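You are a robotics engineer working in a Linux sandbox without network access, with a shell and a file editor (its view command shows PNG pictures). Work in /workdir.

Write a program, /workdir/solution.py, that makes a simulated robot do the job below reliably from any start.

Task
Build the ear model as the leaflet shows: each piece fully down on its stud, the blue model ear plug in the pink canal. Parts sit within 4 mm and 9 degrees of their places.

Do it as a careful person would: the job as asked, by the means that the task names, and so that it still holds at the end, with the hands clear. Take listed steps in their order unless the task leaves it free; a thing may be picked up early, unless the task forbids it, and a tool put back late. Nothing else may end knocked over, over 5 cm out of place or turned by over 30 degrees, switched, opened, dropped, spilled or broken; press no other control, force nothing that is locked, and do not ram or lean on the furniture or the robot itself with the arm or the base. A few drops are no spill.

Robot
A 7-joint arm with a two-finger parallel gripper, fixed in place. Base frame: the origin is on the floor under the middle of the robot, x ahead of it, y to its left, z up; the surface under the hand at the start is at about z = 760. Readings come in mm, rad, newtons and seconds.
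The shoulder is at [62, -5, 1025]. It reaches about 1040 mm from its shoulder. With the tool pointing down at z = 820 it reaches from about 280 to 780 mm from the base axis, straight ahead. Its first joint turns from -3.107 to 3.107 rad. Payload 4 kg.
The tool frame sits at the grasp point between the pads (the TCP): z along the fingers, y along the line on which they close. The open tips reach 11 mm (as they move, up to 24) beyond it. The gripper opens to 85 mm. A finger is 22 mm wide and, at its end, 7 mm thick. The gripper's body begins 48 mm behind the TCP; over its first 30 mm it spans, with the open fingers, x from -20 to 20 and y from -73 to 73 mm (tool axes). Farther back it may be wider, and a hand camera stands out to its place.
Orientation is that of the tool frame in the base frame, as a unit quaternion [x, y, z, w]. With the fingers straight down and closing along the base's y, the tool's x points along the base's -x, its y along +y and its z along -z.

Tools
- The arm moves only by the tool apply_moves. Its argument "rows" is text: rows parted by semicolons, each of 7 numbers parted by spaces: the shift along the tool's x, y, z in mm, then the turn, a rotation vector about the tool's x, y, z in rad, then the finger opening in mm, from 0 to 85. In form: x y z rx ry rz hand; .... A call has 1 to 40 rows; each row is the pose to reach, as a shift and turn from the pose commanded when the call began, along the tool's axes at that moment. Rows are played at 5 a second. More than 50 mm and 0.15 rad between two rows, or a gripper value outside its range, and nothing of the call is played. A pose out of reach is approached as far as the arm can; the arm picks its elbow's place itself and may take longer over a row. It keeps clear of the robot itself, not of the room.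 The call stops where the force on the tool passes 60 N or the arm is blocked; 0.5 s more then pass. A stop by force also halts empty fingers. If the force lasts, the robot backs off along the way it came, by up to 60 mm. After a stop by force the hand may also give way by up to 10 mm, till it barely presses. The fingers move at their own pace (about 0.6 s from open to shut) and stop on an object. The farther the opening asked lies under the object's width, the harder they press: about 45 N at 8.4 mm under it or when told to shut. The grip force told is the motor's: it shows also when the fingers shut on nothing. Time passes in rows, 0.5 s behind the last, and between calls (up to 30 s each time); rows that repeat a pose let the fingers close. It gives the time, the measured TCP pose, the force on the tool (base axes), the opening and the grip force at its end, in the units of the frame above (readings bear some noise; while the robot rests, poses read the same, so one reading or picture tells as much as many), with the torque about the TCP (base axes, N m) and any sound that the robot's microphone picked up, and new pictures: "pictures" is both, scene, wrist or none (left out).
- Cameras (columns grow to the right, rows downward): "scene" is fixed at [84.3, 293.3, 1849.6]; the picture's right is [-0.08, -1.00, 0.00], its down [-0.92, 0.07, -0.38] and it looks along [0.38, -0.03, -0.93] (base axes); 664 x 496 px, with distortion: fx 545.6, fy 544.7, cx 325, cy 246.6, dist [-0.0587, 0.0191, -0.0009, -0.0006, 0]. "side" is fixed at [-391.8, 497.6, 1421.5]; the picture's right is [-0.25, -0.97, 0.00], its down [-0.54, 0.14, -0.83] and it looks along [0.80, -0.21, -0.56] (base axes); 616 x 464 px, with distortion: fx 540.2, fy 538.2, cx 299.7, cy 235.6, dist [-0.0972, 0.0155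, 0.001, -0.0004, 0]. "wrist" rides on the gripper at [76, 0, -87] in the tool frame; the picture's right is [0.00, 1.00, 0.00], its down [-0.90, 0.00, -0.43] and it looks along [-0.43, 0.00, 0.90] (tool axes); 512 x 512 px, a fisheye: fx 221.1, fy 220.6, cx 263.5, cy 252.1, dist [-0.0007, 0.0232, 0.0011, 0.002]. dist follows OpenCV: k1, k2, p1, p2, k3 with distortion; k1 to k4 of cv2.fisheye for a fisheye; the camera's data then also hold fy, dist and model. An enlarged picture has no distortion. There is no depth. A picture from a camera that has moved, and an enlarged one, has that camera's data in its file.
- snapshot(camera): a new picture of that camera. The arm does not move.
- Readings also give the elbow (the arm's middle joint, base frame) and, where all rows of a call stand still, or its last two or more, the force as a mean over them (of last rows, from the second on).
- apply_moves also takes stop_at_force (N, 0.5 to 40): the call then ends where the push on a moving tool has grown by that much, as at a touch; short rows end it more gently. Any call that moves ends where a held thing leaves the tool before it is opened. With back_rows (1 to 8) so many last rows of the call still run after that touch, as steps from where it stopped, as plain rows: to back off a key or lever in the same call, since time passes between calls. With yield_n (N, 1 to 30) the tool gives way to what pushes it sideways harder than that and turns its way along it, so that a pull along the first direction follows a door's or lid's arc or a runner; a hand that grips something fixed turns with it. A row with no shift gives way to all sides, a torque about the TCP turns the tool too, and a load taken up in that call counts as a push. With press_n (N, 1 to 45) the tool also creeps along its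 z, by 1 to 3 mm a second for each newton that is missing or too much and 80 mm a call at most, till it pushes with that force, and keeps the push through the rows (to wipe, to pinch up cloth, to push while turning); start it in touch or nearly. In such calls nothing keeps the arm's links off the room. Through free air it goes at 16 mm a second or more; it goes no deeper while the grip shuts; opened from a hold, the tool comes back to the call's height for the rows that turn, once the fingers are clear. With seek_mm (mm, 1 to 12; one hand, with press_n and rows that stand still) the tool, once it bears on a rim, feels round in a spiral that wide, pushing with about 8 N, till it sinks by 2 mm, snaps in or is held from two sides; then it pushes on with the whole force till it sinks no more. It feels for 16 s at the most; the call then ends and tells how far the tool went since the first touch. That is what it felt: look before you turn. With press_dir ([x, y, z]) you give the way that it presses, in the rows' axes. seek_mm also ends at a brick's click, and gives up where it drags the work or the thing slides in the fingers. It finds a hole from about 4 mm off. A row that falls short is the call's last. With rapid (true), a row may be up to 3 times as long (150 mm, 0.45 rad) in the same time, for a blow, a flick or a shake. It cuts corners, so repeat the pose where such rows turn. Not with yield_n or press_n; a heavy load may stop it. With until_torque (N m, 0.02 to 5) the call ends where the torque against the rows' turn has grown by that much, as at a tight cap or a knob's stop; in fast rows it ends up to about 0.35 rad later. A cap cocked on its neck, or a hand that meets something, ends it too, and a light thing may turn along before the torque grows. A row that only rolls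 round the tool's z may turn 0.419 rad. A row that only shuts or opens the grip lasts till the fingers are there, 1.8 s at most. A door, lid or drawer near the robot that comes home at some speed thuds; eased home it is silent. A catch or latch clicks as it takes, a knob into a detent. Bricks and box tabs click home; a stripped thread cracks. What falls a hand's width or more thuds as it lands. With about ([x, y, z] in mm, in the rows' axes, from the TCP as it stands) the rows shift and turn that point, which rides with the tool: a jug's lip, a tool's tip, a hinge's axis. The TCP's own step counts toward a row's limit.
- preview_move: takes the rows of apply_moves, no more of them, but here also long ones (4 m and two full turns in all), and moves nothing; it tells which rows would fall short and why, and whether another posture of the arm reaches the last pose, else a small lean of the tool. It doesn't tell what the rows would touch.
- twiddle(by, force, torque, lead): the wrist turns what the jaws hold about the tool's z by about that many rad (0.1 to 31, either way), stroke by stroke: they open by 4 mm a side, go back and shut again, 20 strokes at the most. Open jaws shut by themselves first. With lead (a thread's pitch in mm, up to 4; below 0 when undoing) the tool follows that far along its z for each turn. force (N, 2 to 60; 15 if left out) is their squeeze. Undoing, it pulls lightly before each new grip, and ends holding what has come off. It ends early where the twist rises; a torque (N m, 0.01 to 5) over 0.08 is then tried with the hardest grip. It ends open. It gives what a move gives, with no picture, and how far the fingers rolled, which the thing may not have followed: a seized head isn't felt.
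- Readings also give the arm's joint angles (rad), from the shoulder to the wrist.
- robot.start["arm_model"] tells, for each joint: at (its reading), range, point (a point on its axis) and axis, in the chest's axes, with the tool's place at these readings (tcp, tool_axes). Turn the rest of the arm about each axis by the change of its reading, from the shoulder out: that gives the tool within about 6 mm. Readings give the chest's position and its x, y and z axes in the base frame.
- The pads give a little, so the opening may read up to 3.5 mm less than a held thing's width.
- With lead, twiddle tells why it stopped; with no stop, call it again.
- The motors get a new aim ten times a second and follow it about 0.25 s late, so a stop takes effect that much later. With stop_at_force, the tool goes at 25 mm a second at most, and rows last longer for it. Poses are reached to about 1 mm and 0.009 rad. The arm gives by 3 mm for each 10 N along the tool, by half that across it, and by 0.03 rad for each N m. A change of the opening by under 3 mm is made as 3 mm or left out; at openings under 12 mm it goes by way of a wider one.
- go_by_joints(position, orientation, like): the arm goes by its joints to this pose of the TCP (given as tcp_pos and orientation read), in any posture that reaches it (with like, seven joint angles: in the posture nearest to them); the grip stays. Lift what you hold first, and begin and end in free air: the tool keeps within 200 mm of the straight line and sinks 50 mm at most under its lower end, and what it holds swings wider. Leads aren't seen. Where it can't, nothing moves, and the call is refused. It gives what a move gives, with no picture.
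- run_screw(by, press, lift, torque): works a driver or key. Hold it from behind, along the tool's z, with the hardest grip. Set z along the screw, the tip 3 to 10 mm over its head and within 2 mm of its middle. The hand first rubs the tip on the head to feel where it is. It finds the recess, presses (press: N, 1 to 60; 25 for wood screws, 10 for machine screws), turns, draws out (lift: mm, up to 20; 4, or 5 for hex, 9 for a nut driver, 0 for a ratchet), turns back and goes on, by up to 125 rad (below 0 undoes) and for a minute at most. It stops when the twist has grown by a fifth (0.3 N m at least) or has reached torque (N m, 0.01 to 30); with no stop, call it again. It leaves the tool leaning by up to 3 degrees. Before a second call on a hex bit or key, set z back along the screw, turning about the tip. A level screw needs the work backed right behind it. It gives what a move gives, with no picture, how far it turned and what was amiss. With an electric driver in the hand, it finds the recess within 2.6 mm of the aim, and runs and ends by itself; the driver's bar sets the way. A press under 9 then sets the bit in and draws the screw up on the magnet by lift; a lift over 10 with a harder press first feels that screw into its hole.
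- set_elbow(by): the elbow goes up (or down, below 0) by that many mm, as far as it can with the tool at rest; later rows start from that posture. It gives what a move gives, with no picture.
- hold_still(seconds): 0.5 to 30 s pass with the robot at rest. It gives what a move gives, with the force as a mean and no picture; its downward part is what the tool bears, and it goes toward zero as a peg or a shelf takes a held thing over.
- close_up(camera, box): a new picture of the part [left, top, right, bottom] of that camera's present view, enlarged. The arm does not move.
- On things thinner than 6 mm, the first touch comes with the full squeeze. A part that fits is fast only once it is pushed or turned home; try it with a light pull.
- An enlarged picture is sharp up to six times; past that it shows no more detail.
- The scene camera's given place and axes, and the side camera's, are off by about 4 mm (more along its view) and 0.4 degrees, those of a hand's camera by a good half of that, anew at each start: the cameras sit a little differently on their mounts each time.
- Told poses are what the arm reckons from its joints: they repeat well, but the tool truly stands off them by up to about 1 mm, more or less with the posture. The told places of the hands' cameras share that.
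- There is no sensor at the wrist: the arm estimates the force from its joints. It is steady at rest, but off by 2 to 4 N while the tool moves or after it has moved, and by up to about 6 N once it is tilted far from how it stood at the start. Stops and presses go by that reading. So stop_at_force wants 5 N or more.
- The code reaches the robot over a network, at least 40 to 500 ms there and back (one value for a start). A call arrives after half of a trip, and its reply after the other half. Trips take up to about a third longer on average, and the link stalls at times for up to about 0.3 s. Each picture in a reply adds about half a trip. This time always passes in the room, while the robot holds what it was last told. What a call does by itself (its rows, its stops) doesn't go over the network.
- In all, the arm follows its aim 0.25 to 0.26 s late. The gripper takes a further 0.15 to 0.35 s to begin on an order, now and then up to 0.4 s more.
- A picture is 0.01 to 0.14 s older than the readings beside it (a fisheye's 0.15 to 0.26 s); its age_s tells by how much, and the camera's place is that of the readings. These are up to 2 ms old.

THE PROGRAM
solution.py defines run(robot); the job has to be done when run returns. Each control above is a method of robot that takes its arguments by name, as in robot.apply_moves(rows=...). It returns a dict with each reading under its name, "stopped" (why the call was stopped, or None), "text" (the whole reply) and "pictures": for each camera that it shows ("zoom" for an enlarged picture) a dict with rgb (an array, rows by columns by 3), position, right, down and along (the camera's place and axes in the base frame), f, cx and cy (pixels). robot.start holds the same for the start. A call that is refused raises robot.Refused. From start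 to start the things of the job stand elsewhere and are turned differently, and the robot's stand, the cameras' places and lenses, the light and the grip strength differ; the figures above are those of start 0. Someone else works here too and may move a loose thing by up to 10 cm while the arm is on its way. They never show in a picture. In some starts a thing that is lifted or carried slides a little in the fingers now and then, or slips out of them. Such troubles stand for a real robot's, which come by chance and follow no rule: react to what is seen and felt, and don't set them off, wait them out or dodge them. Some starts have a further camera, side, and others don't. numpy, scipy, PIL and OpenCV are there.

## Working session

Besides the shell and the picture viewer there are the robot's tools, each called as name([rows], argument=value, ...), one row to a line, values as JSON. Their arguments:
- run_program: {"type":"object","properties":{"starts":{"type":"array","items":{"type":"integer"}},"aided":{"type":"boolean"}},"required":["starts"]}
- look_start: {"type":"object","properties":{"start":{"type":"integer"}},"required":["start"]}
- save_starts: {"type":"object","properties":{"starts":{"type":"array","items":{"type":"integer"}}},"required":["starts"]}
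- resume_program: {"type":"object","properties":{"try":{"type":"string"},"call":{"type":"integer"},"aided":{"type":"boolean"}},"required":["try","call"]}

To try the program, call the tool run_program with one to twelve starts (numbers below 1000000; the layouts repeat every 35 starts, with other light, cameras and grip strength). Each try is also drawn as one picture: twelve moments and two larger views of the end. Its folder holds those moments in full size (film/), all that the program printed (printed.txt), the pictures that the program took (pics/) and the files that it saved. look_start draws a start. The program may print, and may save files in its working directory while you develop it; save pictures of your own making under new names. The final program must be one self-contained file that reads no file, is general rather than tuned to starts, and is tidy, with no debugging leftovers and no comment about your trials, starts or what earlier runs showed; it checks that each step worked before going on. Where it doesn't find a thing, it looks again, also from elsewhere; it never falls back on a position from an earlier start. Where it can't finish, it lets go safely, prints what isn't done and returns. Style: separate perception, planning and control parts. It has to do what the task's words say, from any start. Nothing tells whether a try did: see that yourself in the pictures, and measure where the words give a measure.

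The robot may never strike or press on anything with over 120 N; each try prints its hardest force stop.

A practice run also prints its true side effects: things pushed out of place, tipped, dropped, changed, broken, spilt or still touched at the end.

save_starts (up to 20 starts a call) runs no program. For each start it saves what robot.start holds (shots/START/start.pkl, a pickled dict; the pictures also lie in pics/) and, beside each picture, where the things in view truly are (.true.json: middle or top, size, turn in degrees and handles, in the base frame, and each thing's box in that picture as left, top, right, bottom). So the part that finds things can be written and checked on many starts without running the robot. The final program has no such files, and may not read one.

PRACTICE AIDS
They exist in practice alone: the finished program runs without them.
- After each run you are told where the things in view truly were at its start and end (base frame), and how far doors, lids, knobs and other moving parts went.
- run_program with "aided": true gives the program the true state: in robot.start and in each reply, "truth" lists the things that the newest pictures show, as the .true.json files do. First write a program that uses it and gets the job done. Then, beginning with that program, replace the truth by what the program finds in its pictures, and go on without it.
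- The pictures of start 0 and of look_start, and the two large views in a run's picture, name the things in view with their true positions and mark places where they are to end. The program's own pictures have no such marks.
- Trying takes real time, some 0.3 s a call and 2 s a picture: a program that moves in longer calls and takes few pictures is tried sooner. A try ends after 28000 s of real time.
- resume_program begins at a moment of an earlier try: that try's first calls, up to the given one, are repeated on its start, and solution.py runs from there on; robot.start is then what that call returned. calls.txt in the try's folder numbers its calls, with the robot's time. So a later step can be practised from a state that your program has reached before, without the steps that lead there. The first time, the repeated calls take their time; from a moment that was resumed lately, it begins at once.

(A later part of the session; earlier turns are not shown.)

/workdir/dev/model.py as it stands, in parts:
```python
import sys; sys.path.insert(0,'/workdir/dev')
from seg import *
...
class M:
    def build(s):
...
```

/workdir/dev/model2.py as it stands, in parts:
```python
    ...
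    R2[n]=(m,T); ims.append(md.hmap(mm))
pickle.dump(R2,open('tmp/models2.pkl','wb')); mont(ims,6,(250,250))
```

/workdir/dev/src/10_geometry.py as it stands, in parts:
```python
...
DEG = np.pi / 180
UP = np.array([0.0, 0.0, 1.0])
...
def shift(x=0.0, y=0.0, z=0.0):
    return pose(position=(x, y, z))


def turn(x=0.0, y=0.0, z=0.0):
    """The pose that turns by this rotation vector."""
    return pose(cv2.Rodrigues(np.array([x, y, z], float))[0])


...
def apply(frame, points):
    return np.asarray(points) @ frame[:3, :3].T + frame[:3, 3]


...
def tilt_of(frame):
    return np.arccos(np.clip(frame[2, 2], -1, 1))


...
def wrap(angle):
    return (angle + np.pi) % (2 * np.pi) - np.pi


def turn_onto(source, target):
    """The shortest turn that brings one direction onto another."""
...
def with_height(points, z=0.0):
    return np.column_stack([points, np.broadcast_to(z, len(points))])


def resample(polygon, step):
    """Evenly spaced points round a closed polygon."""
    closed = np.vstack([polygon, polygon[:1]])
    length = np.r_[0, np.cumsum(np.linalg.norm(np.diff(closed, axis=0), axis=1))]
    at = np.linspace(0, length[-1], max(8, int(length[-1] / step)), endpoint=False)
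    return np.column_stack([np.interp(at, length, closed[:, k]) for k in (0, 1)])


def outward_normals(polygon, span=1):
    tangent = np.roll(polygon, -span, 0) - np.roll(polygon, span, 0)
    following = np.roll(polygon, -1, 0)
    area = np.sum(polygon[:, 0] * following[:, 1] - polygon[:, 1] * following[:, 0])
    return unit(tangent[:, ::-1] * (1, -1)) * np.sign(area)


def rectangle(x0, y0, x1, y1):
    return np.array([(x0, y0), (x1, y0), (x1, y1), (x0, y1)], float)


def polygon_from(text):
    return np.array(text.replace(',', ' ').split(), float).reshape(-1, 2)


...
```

View /workdir/tmp/a.png

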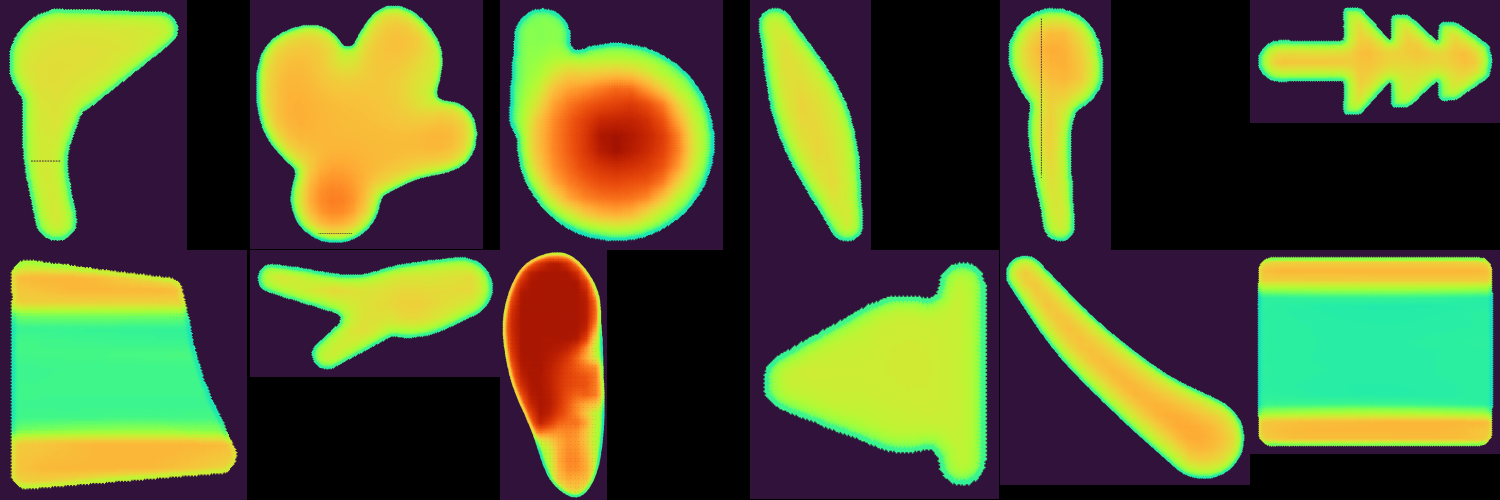

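View /workdir/tmp/mosaic.png

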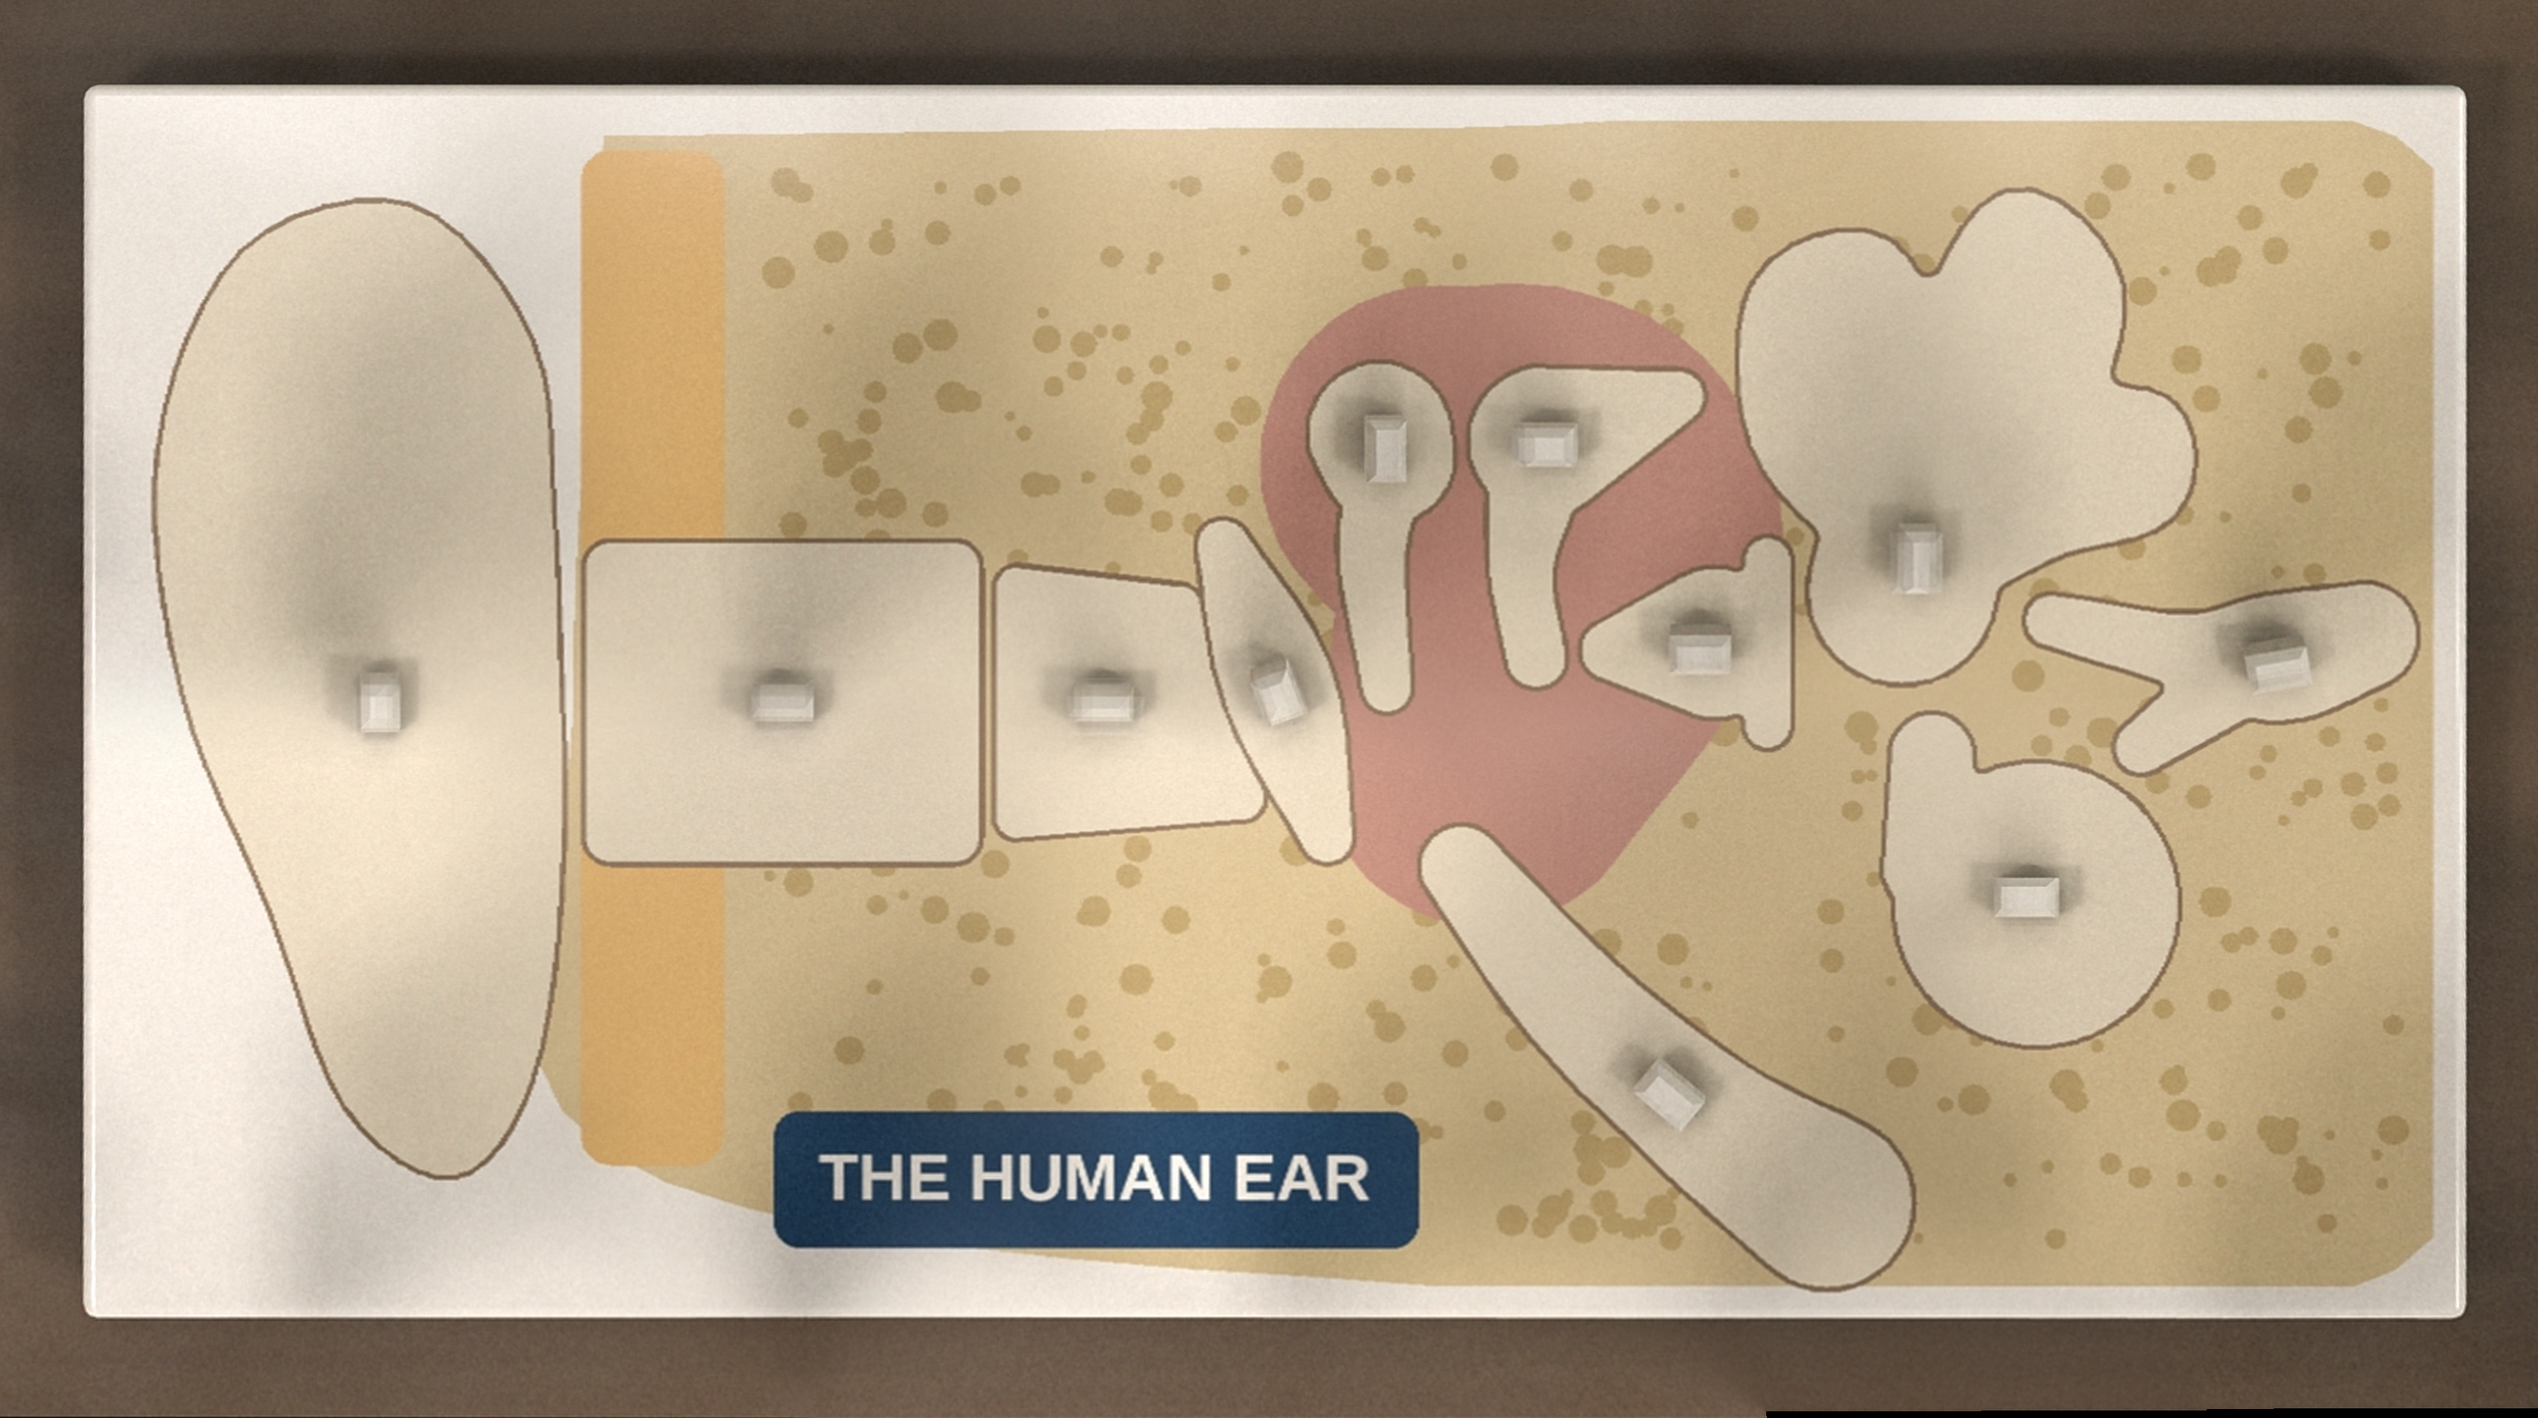

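View /workdir/start0/pics/000_scene.png

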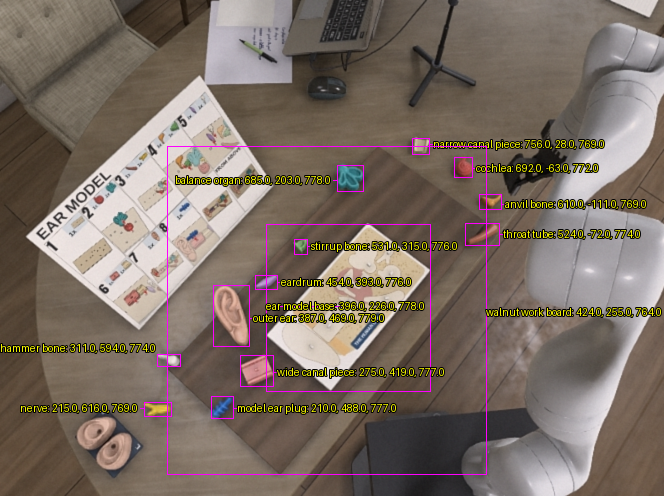

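```bash
cd /workdir && cat > tmp/v.py <<'E'
import json,pickle,numpy as np,glob,cv2
P=['outer ear','wide canal piece','narrow canal piece','eardrum','hammer bone','anvil bone','stirrup bone','balance organ','cochlea','nerve','throat tube','model ear plug']
from collections import defaultdict
near=defaultdict(list)
img=np.full((800,1500,3),255,np.uint8)
for s in range(35):
    T={}
    for f in glob.glob(f'shots/{s}/pics/*.true.json'):
        for t in json.load(open(f))['things']: T[t['name']]=t
    b=T.get('ear model base'); bo=T.get('walnut work board',b)
    a=np.radians(bo['yaw']);R=np.array([[np.cos(a),-np.sin(a)],[np.sin(a),np.cos(a)]])
    f=lambda p:(R.T@(np.array(p[:2])-bo['centre'][:2])+[0,40])*[1,-1]+[750,480]
    for n,t in T.items():
        if n in P: cv2.putText(img,n[:2],tuple((f(t['centre'])+[-8,4]).astype(int)),0,.4,(0,0,255) if t.get('tilt') else (0,0,0)); continue
        if 'size' not in t: continue
        y=np.radians(t['yaw']); Q=np.array([[np.cos(y),-np.sin(y)],[np.sin(y),np.cos(y)]])
        c=np.array([[-1,-1],[1,-1],[1,1],[-1,1]])*np.array(t['size'][:2])/2@Q.T+t['centre'][:2]
        cv2.polylines(img,[np.array([f(p) for p in c]).astype(np.int32)],True,(255,128,0),1)
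        d=min(-cv2.pointPolygonTest(c.astype(np.float32),tuple(map(float,T[p]['centre'][:2])),True) for p in P if p in T)
        near[n].append((int(d),s,t['centre'][2]+t['size'][2]/2,t['size']))
    cv2.circle(img,tuple(f([62,-5]).astype(int)),5,(0,160,0),-1)
for n,v in near.items(): print(n,len(v),[(a,b) for a,b,_,_ in sorted(v)[:5]],v[0][2:])
cv2.imwrite('tmp/a.png',img)
L=pickle.load(open('runs/006_start14/log.pkl','rb'))
for l in L[::7]: print(np.round(l['q'],2),np.round(l['T'][:3,3]))
print(pickle.load(open('shots/0/start.pkl','rb'))['arm_model'])
E
rm -f tmp/a.png; python tmp/v.py
```

```text
ear model base 35 [(28, 8), (31, 18), (33, 13), (34, 21), (36, 10)] (788.0, [320.0, 166.0, 20.0])
walnut work board 27 [(-134, 3), (-117, 5), (-117, 7), (-114, 10), (-114, 12)] (768.0, [670.0, 300.0, 8.0])
ear model leaflet 10 [(49, 18), (61, 8), (64, 29), (69, 10), (80, 6)] (1025.5, [420.0, 193.0, 265.0])
mobile phone 2 [(220, 23), (271, 3)] (1088.0, [138.0, 67.0, 8.0])
table tripod 3 [(135, 23), (135, 33), (181, 3)] (1125.5, [165.0, 191.0, 367.0])
pocket camera 3 [(228, 23), (262, 33), (318, 19)] (1134.0, [25.0, 20.0, 80.0])
demonstration ear block 1 [(72, 26)] (802.0, [76.0, 112.0, 42.0])
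[-0.93  1.01  0.1   0.84 -0.09  1.3  -2.13] [ 434. -543.  852.]
[ 1.05  0.8   1.29  1.94 -0.88  1.12 -2.54] [452. 105. 860.]
[ 1.24  1.43  2.06  2.37 -1.48  1.66 -1.98] [434. 102. 857.]
[-0.77  1.28  1.47  1.46 -1.58  1.73 -0.96] [ 276. -544.  827.]
[ 1.29  0.72 -0.38  1.94 -2.22 -1.11 -2.73] [234. 340. 827.]
[-0.56  0.78 -0.6   1.64 -2.57 -0.87 -1.06] [ 551. -103.  820.]
[-1.02  0.62 -0.11  1.9  -2.48 -0.33 -0.96] [ 342. -459.  828.]
[ 0.67  0.77  0.04  1.43 -2.78 -1.12 -2.13] [525. 220. 857.]
[ 0.35  0.59 -0.32  1.89 -2.87 -0.71 -2.67] [413. 232. 829.]
[-1.23  0.72 -0.48  1.66 -2.73 -0.87 -1.25] [ 350. -387.  832.]
[-0.47  0.9  -0.31  1.25 -2.58 -1.19 -2.18] [ 566. -255.  835.]
[ 0.56  1.21 -0.28  0.55 -2.8  -1.68 -2.89] [578. 334. 826.]
[-0.94  1.09 -1.22  1.54 -2.09 -1.27  2.97] [ 544. -176.  828.]
[-0.93  1.08 -0.35  0.78 -2.82 -1.32 -2.82] [ 517. -486.  841.]
[-0.41  0.6  -1.06  2.16 -2.4  -0.8   1.66] [364. 111. 851.]
[-0.61  0.78 -1.    1.95 -2.56 -0.89  1.61] [418.  62. 834.]
[-1.42  1.15 -0.98  1.02 -2.26 -1.35  2.35] [ 365. -552.  829.]
[-0.38  0.87 -0.98  1.52 -2.39 -1.17  1.01] [562.  74. 874.]
[-0.77  0.76 -1.1   2.26 -2.42 -0.41  0.61] [391. 118. 834.]
[-1.49  1.31 -1.18  0.78 -2.38 -1.74  2.17] [ 328. -501.  837.]
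[-0.63  0.81 -1.03  2.41 -0.83 -0.35 -1.48] [437. 155. 827.]
[ 0.07  0.76  0.76  1.68 -0.61  0.95 -1.71] [ 511. -188.  834.]
{'at': [0.33667, 0.43249, 0.8505, 1.49645, -0.32707, 1.36066, -2.60508], 'range': [[-3.05433, 3.05433], [-2.19911, 2.19911], [-3.05433, 3.05433], [0.03491, 2.53073], [-3.05433, 3.05433], [-2.04204, 2.04204], [-3.05433, 3.05433]], 'point': [[60.0, 0.0, -128.4], [61.8, -5.1, 0.0], [147.1, 18.0, 191.0], [233.1, 52.6, 380.0], [411.0, -46.2, 334.6], [500.1, -99.1, 312.5], [500.2, -99.1, 145.1]], 'axis': [[0.0, 0.0, 1.0], [-0.3303, 0.9439, 0.0], [-0.3956, -0.1384, -0.9079], [0.4263, 0.8479, -0.3151], [-0.8406, 0.5, 0.2083], [0.5111, 0.8595, -0.0008], [0.0002, 0.0009, 1.0]], 'slides': [False, False, False, False, False, False, False], 'tcp': [500.1, -99.2, 3.0], 'tool_axes': [[-1.0, -0.0002, 0.0002], [-0.0002, 1.0, -0.0009], [-0.0002, -0.0009, -1.0]]}
```

View /workdir/tmp/a.png

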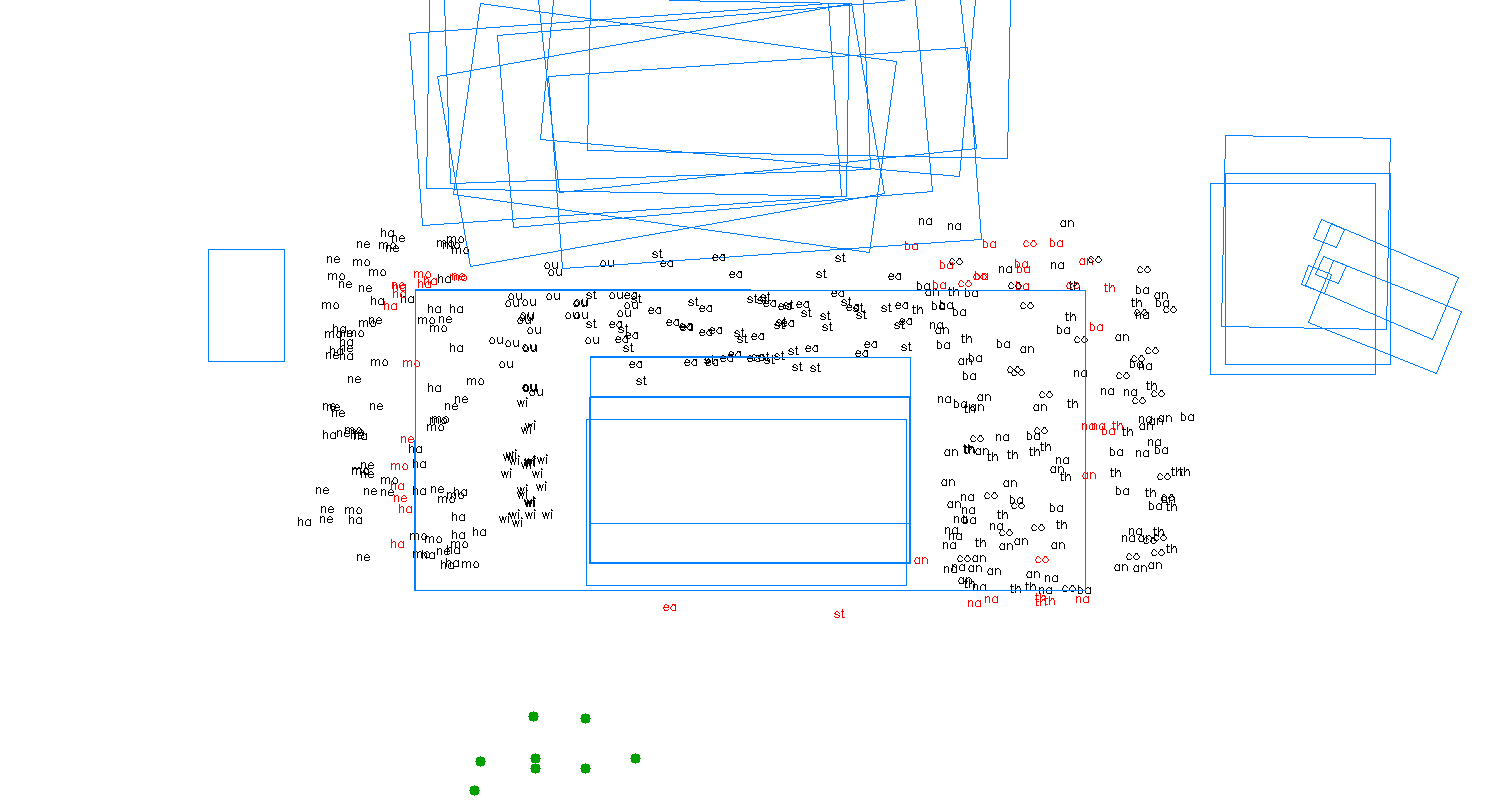

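```bash
cd /workdir && cat > dev/export.py <<'E'
import sys; sys.path.insert(0,'/workdir/dev')
import pickle, numpy as np, cv2, string, textwrap
from scipy import ndimage as ndi
R=pickle.load(open('tmp/models2.pkl','rb'))
SY=string.digits+string.ascii_uppercase+string.ascii_lowercase
studs={'outer ear':(-120,0),'wide canal piece':(-66,0),'narrow canal piece':(-23,0),'eardrum':(.5,1.5),'hammer bone':(15,34),'anvil bone':(36,34),'stirrup bone':(56.5,6.5),'balance organ':(86,19),'nerve':(134,5),'cochlea':(101,-26),'throat tube':(53,-53)}
OFF=np.array([.1,-.15])
col={'cochlea':(200,60,55),'throat tube':(175,85,55),'wide canal piece':(200,110,110),'anvil bone':(220,140,45),'nerve':(210,180,30),'stirrup bone':(90,160,80),'balance organ':(40,150,145),'model ear plug':(25,80,180),'eardrum':(150,100,180),'hammer bone':(220,215,205),'narrow canal piece':(200,180,130),'outer ear':(200,150,120)}
try: col.update(pickle.load(open('tmp/colours.pkl','rb')))
except FileNotFoundError: pass
axis={'outer ear':90,'wide canal piece':0,'narrow canal piece':0,'eardrum':110,'hammer bone':90,'anvil bone':0,'stirrup bone':0,'balance organ':90,'nerve':10,'cochlea':0,'throat tube':-42,'model ear plug':0}
order=['cochlea','balance organ','throat tube','nerve','stirrup bone','anvil bone','hammer bone','eardrum','narrow canal piece','wide canal piece','outer ear','model ear plug']
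def ptxt(P,ind):
    f=lambda v:('%.1f'%(v+0.)).replace('-0.0','0.0')
    return '\n'.join(textwrap.wrap(' '.join(f'{f(x)},{f(y)}' for x,y in P),98,initial_indent=ind,subsequent_indent=ind))
out='KIT = [\n'
for n in order:
    m,T=R[n]; foot=m['foot']
    if n in studs: s=np.array(studs[n])+OFF; seat=(*studs[n],0)
    else: s=(foot.min(0)+foot.max(0))/2+[1.7,0]; seat=(-66,0,12)
    P=cv2.approxPolyDP((foot-s).astype(np.float32),.11 if n!='outer ear' else .16,True)[:,0].astype(float)
    t=np.roll(P,-1,0)-np.roll(P,1,0); N=np.c_[t[:,1],-t[:,0]]/np.linalg.norm(t,axis=1)[:,None]*np.sign((P[:,0]*np.roll(P[:,1],-1)-P[:,1]*np.roll(P[:,0],-1)).sum())
    a=P-np.roll(P,1,0); b=np.roll(P,-1,0)-P; cv=np.sign(((a/np.linalg.norm(a,axis=1)[:,None]-b/np.linalg.norm(b,axis=1)[:,None])*N).sum(1))
    P=np.round(P+N*.04*cv[:,None],1)
    lo,hi=P.min(0),P.max(0)
    if 'canal' in n: sh=(2,int((hi[1]-lo[1])/1.0)+1)
    elif 'plug' in n: sh=(13,4)
    else: sh=np.round((hi-lo)/(5 if 'outer' in n else 4 if n=='cochlea' else 5.5)).astype(int)+1
    X,Y=np.meshgrid(np.linspace(lo[0],hi[0],sh[0]),np.linspace(lo[1],hi[1],sh[1]))
    H=ndi.map_coordinates(m['H'],[(Y+s[1]-m['o'][1])/m['cell'],(X+s[0]-m['o'][0])/m['cell']],order=1,mode='nearest')
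    K=np.clip(np.round((H-9)/.3),0,61).astype(int)
    rel='\n'.join(textwrap.wrap(' '.join(''.join(SY[k] for k in r) for r in K),98,initial_indent=' '*8,subsequent_indent=' '*8))
    out+=f"    Piece({n!r}, colour={tuple(int(c) for c in col[n])}, seat={seat}, stud_angle={axis[n]},\n          rounding={m['R']:.0f}, outline='''\n{ptxt(P,' '*8)}''', relief='''\n{rel}'''),\n"
out+=']\n'
open('dev/src/21_kit_data.py','w').write('\n\n# The pieces in the leaflet\'s order of assembly.\n'+out)
print(len(out))
# print of the base
M=cv2.GaussianBlur(cv2.imread('tmp/mosaic.png')[...,::-1].astype(np.float32),(0,0),2); L=np.log(M+10); rg=L[...,0]-L[...,1]; gb=L[...,1]-L[...,2]
def mm(u): return np.c_[u[:,0]*.1-170-.75-OFF[0],95-u[:,1]*.1-1.06-OFF[1]]
def region(mask,seed,eps):
    mask=cv2.morphologyEx(mask.astype(np.uint8),cv2.MORPH_OPEN,np.ones((13,13)))
    lab,_=ndi.label(mask); k=[lab[int(y*1.32),int(x*1.32)] for x,y in seed]; m=np.isin(lab,k)
    h=cv2.convexHull(np.argwhere(m)[:,::-1].astype(np.int32)); return mm(cv2.approxPolyDP(h,eps,True)[:,0].astype(float))
for p in [(660,300),(660,1000),(1400,330),(1500,780),(820,1230),(1000,420),(200,1200),(360,500),(2300,1000),(1000,100),(1000,1390)]: print(p,np.round(M[int(p[1]*1.32),int(p[0]*1.32)]),np.round([rg[int(p[1]*1.32),int(p[0]*1.32)],gb[int(p[1]*1.32),int(p[0]*1.32)]],2))
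print('band',ptxt(region((rg>.16)&(gb>.3),[(660,300),(660,1000)],2),''))
print('pink',ptxt(region((rg>.2)&(gb<.25),[(1400,330),(1500,780),(1700,480)],2),''))
print('label',ptxt(region(L[...,0]<4.6,[(820,1230)],2),''))
mk=(gb>.17); mk[:150]=0; mk[1745:]=0; mk[:,3280:]=0; mk[:,:700]=0; mk[:1400,:778]=0
print('tan',ptxt(region(mk,[(1000,420),(2300,1000),(1000,1000),(2300,300)],2),''))
E
python dev/export.py; cat dev/src/21_kit_data.py | head -40
```

```text
8632
(660, 300) [211. 170. 113.] [0.21 0.37]
(660, 1000) [210. 169. 111.] [0.21 0.39]
(1400, 330) [167. 120. 106.] [0.31 0.12]
(1500, 780) [194. 145. 128.] [0.28 0.11]
(820, 1230) [28. 52. 73.] [-0.48 -0.3 ]
(1000, 420) [180. 160. 122.] [0.11 0.26]
(200, 1200) [246. 236. 223.] [0.04 0.06]
(360, 500) [185. 172. 149.] [0.07 0.14]
(2300, 1000) [192. 170. 129.] [0.11 0.26]
(1000, 100) [234. 225. 215.] [0.04 0.05]
(1000, 1390) [110.  92.  77.] [0.16 0.16]
band -80.3,73.0 -74.8,71.2 -74.0,68.8 -73.7,29.2 -73.8,-58.0 -74.3,-59.8 -75.8,-61.4 -78.3,-62.1
-84.6,-62.1 -88.9,-61.8 -90.6,-61.4 -92.4,-59.6 -93.0,-56.3 -92.6,70.1 -92.3,71.5 -91.0,73.0
-89.5,73.7
pink 49.8,51.9 53.9,49.4 57.9,45.7 61.8,41.2 67.6,27.8 68.0,22.2 59.3,-3.6 43.6,-23.4 40.1,-26.2
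38.9,-26.9 21.6,-28.6 20.0,-28.5 17.0,-27.0 12.3,-23.5 10.3,-21.0 -1.9,28.4 -1.9,34.9 -0.8,39.6
0.6,43.0 2.4,45.9 4.6,48.5 7.0,50.7 11.3,53.5 17.6,55.7 30.5,56.1 37.8,55.7 45.0,53.7
label 19.1,-70.3 17.8,-72.3 16.1,-73.0 -64.5,-72.9 -65.6,-72.4 -66.5,-71.5 -67.1,-69.9 -67.0,-57.5
-66.3,-56.1 -64.4,-54.9 16.3,-55.0 18.3,-56.1 19.1,-57.6
tan 154.8,-71.8 149.9,-76.0 144.5,-78.1 20.9,-78.0 -25.1,-74.6 -69.0,-68.1 -91.0,-61.5 -92.6,-59.9
-98.8,-48.7 -92.9,70.7 -92.6,71.8 -89.4,75.6 55.4,77.7 143.2,77.8 144.9,77.6 150.2,75.6 154.9,71.4


# The pieces in the leaflet's order of assembly.
KIT = [
    Piece('cochlea', colour=(200, 60, 55), seat=(101, -26, 0), stud_angle=0,
          rounding=3, outline='''
        -15.3,23.5 -16.4,22.7 -17.7,21.0 -18.1,19.7 -18.6,10.8 -18.9,9.3 -18.9,6.1 -19.2,4.5
        -19.2,3.0 -17.6,-0.6 -17.6,-3.0 -17.0,-6.1 -16.2,-8.3 -14.7,-11.0 -12.3,-14.0 -10.0,-16.1
        -6.6,-18.0 -3.7,-19.0 -0.6,-19.6 2.5,-19.6 4.8,-19.2 7.8,-18.3 11.2,-16.4 14.2,-14.0
        16.6,-10.9 18.0,-8.2 18.8,-6.0 19.4,-2.9 19.4,0.1 18.8,3.9 18.0,6.1 16.2,9.5 14.2,11.9
        12.5,13.4 9.9,15.2 6.3,16.7 2.5,17.5 0.2,17.5 -3.7,16.9 -6.0,16.1 -7.3,16.3 -8.0,17.4
        -8.1,19.9 -8.3,20.6 -9.4,22.4 -10.5,23.3 -11.8,23.9 -13.9,24.0''', relief='''
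        UOIFFHHGIMS OLJMRTSNIJM JJPYbccYPIH GNWcgihfXMF GQZeknmjcPG GQZflonkdPH GOYdikkhYMH
        HLUZbeeZQJI IIOSSTSNJIM IHIJJJJJKOT JHHIJJKNRWa KJIKMPRVZdg'''),
    Piece('balance organ', colour=(40, 150, 145), seat=(86, 19, 0), stud_angle=90,
          rounding=3, outline='''
        15.8,48.8 15.1,49.0 12.2,48.8 10.9,48.4 9.0,47.1 6.5,44.3 3.4,38.6 2.6,37.9 1.5,37.6
        0.3,37.8 -0.5,38.5 -1.4,39.9 -3.5,42.1 -4.7,42.8 -7.6,43.6 -10.6,43.6 -13.6,42.8
        -16.4,41.7 -19.0,40.0 -20.0,39.0 -21.4,37.1 -22.6,34.4 -23.4,30.6 -23.5,25.1 -23.4,22.7
        -23.1,20.4 -22.0,15.8 -20.3,12.4 -18.5,9.9 -15.3,6.4 -13.4,4.7 -12.9,3.9 -12.7,2.8
        -13.8,-1.2 -14.1,-4.2 -13.6,-7.2 -12.5,-10.0 -11.7,-11.2 -10.1,-12.9 -8.3,-14.2 -5.6,-15.5
        -3.3,-15.9 -0.3,-15.8 1.9,-15.3 3.9,-14.3 6.3,-12.5 8.2,-10.2 9.5,-7.4 10.2,-4.3 10.7,-3.3
        11.4,-2.7 14.3,-1.0 19.5,1.4 21.9,2.1 28.9,3.5 31.7,4.7 34.0,6.5 35.3,8.3 35.9,9.7
        36.3,11.1 36.5,14.1 36.3,16.3 35.2,19.1 33.8,20.7 32.6,21.6 30.6,22.4 27.4,22.9 26.4,23.4
        25.7,24.2 25.4,25.3 26.7,30.1 27.1,33.1 26.9,36.9 25.8,39.8 24.2,42.4 21.7,45.4 18.6,47.7''', relief='''
        QMGFIHINRTUV OKKUXSJKORST MINYbXNKLNPQ KHMXZXSOMLMN IJOVXWVUSROK HNUVVVVUVVTL HTWVVUUTTUTL
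        IUWVUUTSQONJ JUVUTTTSPNMM ITUTQQTTRONP JPSSONTUSNNQ LKLNLLQTPKNR OMLMMLKLJKOS'''),
    Piece('throat tube', colour=(175, 85, 55), seat=(53, -53, 0), stud_angle=-42,
          rounding=3, outline='''
        -31.8,34.2 -32.8,32.5 -32.9,30.4 -32.7,29.1 -26.7,19.8 -22.1,13.2 -18.2,8.3 -11.7,1.2
        1.5,-11.6 13.5,-22.1 15.4,-23.5 16.7,-24.1 19.6,-24.8 22.6,-24.8 25.5,-23.9 27.4,-22.8
        28.6,-21.8 29.9,-20.0 31.0,-18.1 31.5,-15.9 31.7,-13.7 31.6,-12.2 31.0,-10.1 30.0,-8.1
        28.6,-6.3 25.5,-4.1 16.8,-0.1 11.1,3.0 6.4,6.1 1.9,9.5 -5.0,15.0 -10.4,19.9 -15.0,24.4
        -23.8,33.7 -25.5,35.1 -26.8,35.7 -28.8,35.8 -30.7,35.1''', relief='''
        NNNNNNLKIIIHH NNNNNLKJKQTQJ NNNNLKJLRWWTL NNNLKJLSWWUQJ NMLKJMSVTQMKJ MLKJMSURMJJKL
        LJIMTTPKIJKLM IIKSTOJJKLMNN GJRTNJJKMNNNN GOTNJJLMNNNNN KSNJJLMNNNNNN IKJJLMNNNNNNN'''),
    Piece('nerve', colour=(210, 180, 30), seat=(134, 5, 0), stud_angle=10,
          rounding=3, outline='''
        18.3,3.4 18.1,5.6 17.6,6.9 16.8,8.1 15.2,9.4 13.9,10.0 12.5,10.4 11.0,10.4 3.9,9.6
        -1.6,8.8 -9.3,6.6 -11.0,6.4 -14.3,6.4 -16.0,6.6 -23.1,7.9 -30.1,8.8 -31.3,8.6 -31.8,8.3
```

```bash
cd /workdir && cat > dev/src/20_kit.py <<'E'


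# ======================================================================
# The kit. The model frame lies on the base plate, at its middle: x runs
# from the outer ear to the nerve, y away from the label.
# ======================================================================

PLATE = rectangle(-160, -83, 160, 83)
PLATE_THICKNESS = 14.0
BOARD = rectangle(-335, -150, 335, 150)
BOARD_THICKNESS = 8.0
STUD = rectangle(-4, -2.5, 4, 2.5)
STUD_HEIGHT = 6.0
RELIEF_SYMBOLS = string.digits + string.ascii_uppercase + string.ascii_lowercase


class Piece:
    """A piece, in a frame at the mouth of its socket that has the model's axes once seated.

    The outline is its footprint. The relief is the height of its top on an even grid
    over the outline's bounds: a word for each row, a symbol for each 0.3 mm above 9 mm.
    """

    def __init__(self, name, colour, seat, stud_angle, rounding, outline, relief):
        self.name = name
        self.colour = np.array(colour, float)
        self.seat = shift(*seat)
        self.socket = apply(turn(z=stud_angle * DEG), with_height(STUD))
        self.rounding = rounding
        self.outline = polygon_from(outline)
        self.relief = 9 + 0.3 * np.array([[RELIEF_SYMBOLS.index(symbol) for symbol in row]
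                                          for row in relief.split()])
        self.spacing = 0.9 if np.ptp(self.outline, axis=0).max() > 100 else 0.5

    def top(self, places, inset):
        """Height of the top at places that lie so far inside the outline."""
        cells = (places - self.outline.min(0)) / np.ptp(self.outline, axis=0)
        height = ndimage.map_coordinates(self.relief.T, (cells * (np.array(self.relief.T.shape) - 1)).T,
                                         order=1, mode='nearest')
        short = np.maximum(self.rounding - inset, 0)
        return height - self.rounding + np.sqrt(self.rounding ** 2 - short ** 2)

    def skin(self, step):
        """Points all over the piece, about this far apart."""
        rim, inner = resample(self.outline, step), grid_within(self.outline, step)
        rings = [rim - outward_normals(rim) * inset for inset in (0.1, 0.35, 0.8) if inset > step / 6]
        upper = np.vstack([*rings, inner])
        wall = self.top(rim, 0)
        return np.vstack([with_height(upper, self.top(upper, -outside(self.outline, upper))),
                          *(with_height(rim, wall * share)
                            for share in np.linspace(0, 1, int(wall.max() / step) + 2)),
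                          with_height(inner)])

    @cached_property
    def surface(self):
        return self.skin(self.spacing)

    @cached_property
    def cloud(self):
        return self.skin(3 * self.spacing)

    @cached_property
    def hull(self):
        return ConvexHull(self.cloud)

    @cached_property
    def corners(self):
        return self.cloud[self.hull.vertices]

    @cached_property
    def middle(self):
        """The centre of mass."""
        inner = grid_within(self.outline, 1.0)
        height = self.top(inner, -outside(self.outline, inner))
        return np.average(with_height(inner, height / 2), axis=0, weights=height)

    @cached_property
    def radius(self):
        return np.linalg.norm(self.corners - self.middle, axis=1).max()

    @cached_property
    def rests(self):
        """The turns in which the piece can lie still on a flat top; upright comes first."""
        normals, depths = self.hull.equations[:, :3], -self.hull.equations @ [*self.middle, 1]
        found = [-UP]
        for index in np.argsort(depths):
            near = normals @ normals[index] > np.cos(14 * DEG)
            if depths[index] <= depths[near].min() and np.max(found @ normals[index]) < np.cos(14 * DEG):
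                found.append(normals[index])
        return [turn_onto(down, -UP) for down in found]


def outline_on_plate(piece, margin=0.0):
    rim = resample(piece.outline, 0.5)
    return rim + margin * outward_normals(rim, 2) + piece.seat[:2, 3]


def rounded_rectangle(x0, y0, x1, y1, radius):
    centres = np.repeat(rectangle(x0 + radius, y0 + radius, x1 - radius, y1 - radius), 5, axis=0)
    angles = np.pi + np.add.outer(np.arange(4), np.linspace(0, 1, 5)).ravel() * np.pi / 2
    return centres + radius * np.column_stack([np.cos(angles), np.sin(angles)])


# What is printed on the plate, from the lowest layer up. Each place of a piece is printed too.
BOARD_COLOUR, PLATE_COLOUR = (80, 62, 48), (232, 226, 218)
PLACE_COLOUR, LINE_COLOUR = (218, 204, 178), (135, 108, 85)
PRINT = {
    'bone': ((205, 182, 138), polygon_from('''
        155,-71.7 150,-76 144.5,-78.1 21,-78 -25,-74.6 -69,-68.1 -91,-61.5 -98.8,-48.7 -92.8,70.7
        -89.5,75.6 55,77.7 144.5,77.7 150,75.6 155,71.4''')),
    'band': ((215, 172, 113), rounded_rectangle(-92.8, -62.1, -73.8, 73.8, 4)),
    'cavity': ((190, 138, 122), polygon_from('''
        49.8,51.9 53.9,49.4 57.9,45.7 61.8,41.2 67.6,27.8 68,22.2 59.3,-3.6 43.6,-23.4 39,-27
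        20,-28.5 17,-27 12.3,-23.5 10.3,-21 7,4 8,12 2.5,17.5 -0.3,22.5 -1.9,28.4 -1.9,34.9
        -0.8,39.6 2.4,45.9 7,50.7 11.3,53.5 17.6,55.7 30.5,56.1 37.8,55.7 45,53.7''')),
    'label': ((32, 60, 88), rounded_rectangle(-67.1, -73, 19.1, -54.9, 3.2)),
}
E
cat >> dev/src/10_geometry.py <<'E'


def outside(polygon, points):
    """How far each point lies outside a polygon; below zero within it."""
    contour = polygon.astype(np.float32)
    return -np.array([cv2.pointPolygonTest(contour, (float(p[0]), float(p[1])), True) for p in points])


def grid_within(polygon, step):
    axes = [np.arange(low, high, step) for low, high in zip(polygon.min(0), polygon.max(0))]
    grid = np.stack(np.meshgrid(*axes), -1).reshape(-1, 2)
    return grid[outside(polygon, grid) < 0]
E
cat > dev/build.py <<'E'
import glob,sys,os
def source(): return ''.join(open(f).read() for f in sorted(glob.glob('/workdir/dev/src/*.py')))
def load():
    import types
    open('/workdir/tmp/sol_now.py','w').write(source()); sys.path.insert(0,'/workdir/tmp')
    import importlib; importlib.invalidate_caches(); sys.dont_write_bytecode=True
    return importlib.import_module('sol_now')
if __name__=='__main__':
    s=source()
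    for extra in sys.argv[1:]: s+='\n\n'+open(extra).read()
    open('/workdir/solution.py','w').write(s); compile(s,'solution.py','exec'); print(len(s.splitlines()),'lines')
E
cat > tmp/v.py <<'E'
import sys; sys.path.insert(0,'/workdir/dev')
import build,time; S=build.load()
import numpy as np
for p in S.KIT:
    t=time.time(); print(p.name,len(p.surface),len(p.cloud),np.round(np.ptp(p.surface,axis=0),1),np.round(p.middle,1),round(p.radius),[ (int(np.degrees(S.tilt_of(r))),int(np.degrees(np.arctan2(-r[2,1],-r[2,0])))) for r in p.rests],round(time.time()-t,2))
E
python tmp/v.py
```

```text
cochlea 17533 2144 [38.6 43.6 24. ] [-0.6  0.4  9.3] 29 [(0, -180), (155, 152), (173, -44), (89, -166), (89, 68), (128, 108), (107, 143), (104, 108), (89, 109), (104, 126)] 0.03
balance organ 33087 3898 [60.  64.9 20. ] [ 4.3 18.   8.7] 36 [(0, -180), (177, 97), (142, -132), (89, -159), (89, -55), (89, 102), (89, 24)] 0.05
throat tube 20990 2568 [64.6 60.6 18.6] [1.2 1.8 8.3] 47 [(0, -180), (89, -134), (173, -145), (89, 52), (156, 105), (102, 75), (152, 144), (102, -74), (126, 175), (89, -179), (89, 93), (102, 149)] 0.03
nerve 13402 1670 [51.3 24.4 17.1] [-4.9  0.9  7.8] 30 [(0, -180), (89, 92), (176, 128), (89, -71), (134, -106), (144, 121), (89, -101), (89, -35), (122, -129), (89, -129), (123, 124), (89, -144), (89, 124), (89, -10), (89, 28), (89, 5), (133, -176), (128, 153), (89, 152), (89, -176)] 0.02
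stirrup bone 8810 1122 [27.1 27.1 16.2] [1.8 1.4 7.6] 18 [(0, -180), (176, -89), (89, 115), (89, -113), (89, 0), (140, 0), (89, 136), (89, 15), (147, 70), (89, 80), (123, 81), (89, -70), (89, -40), (138, 175), (132, 44), (123, -71), (89, -152), (89, 43), (123, -40), (89, 163), (121, -154), (89, -174)] 0.01
anvil bone 11944 1478 [30.2 41.8 16.8] [ 2.  -4.   7.8] 29 [(0, -180), (174, -34), (89, -171), (89, -27), (89, 88), (89, 131), (133, 91), (140, 0), (89, -5), (122, -2), (89, -147), (89, -48), (134, 24), (114, -48), (89, 51), (89, 24), (89, -127), (89, -77), (89, -101)] 0.02
hammer bone 10278 1278 [18.3 45.8 18.3] [-0.9 -6.8  8. ] 29 [(0, -180), (89, -167), (89, -10), (174, -117), (118, -10), (145, -12), (152, 90), (89, 53), (89, -143), (134, -55), (131, -108), (89, -52), (89, -112), (89, -81)] 0.01
eardrum 9817 1246 [19.9 44.9 17.1] [-0.2  0.2  7.8] 25 [(0, -180), (89, -162), (89, 17), (169, 18), (167, -161), (89, 159), (122, 160), (103, -21), (122, -119), (89, -115), (89, -29), (122, -32), (89, 71), (135, 102), (123, 131), (128, -62), (121, -87), (89, 130), (89, -88), (89, 100), (89, -59)] 0.01
narrow canal piece 17276 2099 [35.  35.4 17.9] [ 0.9 -1.2  7.4] 25 [(0, -180), (179, -90), (89, -180), (154, -179), (89, -85), (89, 18), (152, 18), (89, 82), (114, -179), (89, 34), (113, 18), (105, 83), (152, -37), (89, -109), (143, -121), (111, 40), (106, -102), (89, 156), (89, -143), (129, 106), (89, -15), (89, 118), (107, -132), (89, -40), (114, -14), (110, 136), (110, -46)] 0.02
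wide canal piece 31036 3651 [52.1 42.  18. ] [ 0.3 -0.   7. ] 34 [(0, -180), (179, -124), (158, 89), (162, -179), (154, 0), (89, -90), (89, 90), (136, 107), (89, 0), (144, 51), (89, -179), (114, 0), (114, -179), (89, -68), (108, 71), (89, -114), (89, 20), (89, 125), (89, 50), (89, 155), (89, -40), (103, -53), (89, -142), (103, -130), (113, 30), (112, 146)] 0.03
outer ear 20463 2405 [ 53.3 129.4  24. ] [-0.9  9.3 10.8] 74 [(0, -180), (179, -35), (108, 2), (89, 1), (89, -167), (136, 70), (109, -62), (107, -85), (89, -84)] 0.04
model ear plug 14134 1801 [48.4 22.  17.3] [0.4 0.  7.8] 27 [(0, -180), (179, -111), (89, 81), (89, -82), (136, -83), (119, 82), (89, -114), (89, 114), (89, 58), (89, -55), (147, 149), (89, 128), (123, 132), (89, 33), (89, -19), (89, -141), (89, 11), (89, 153), (89, -161), (89, 170)] 0.02
```

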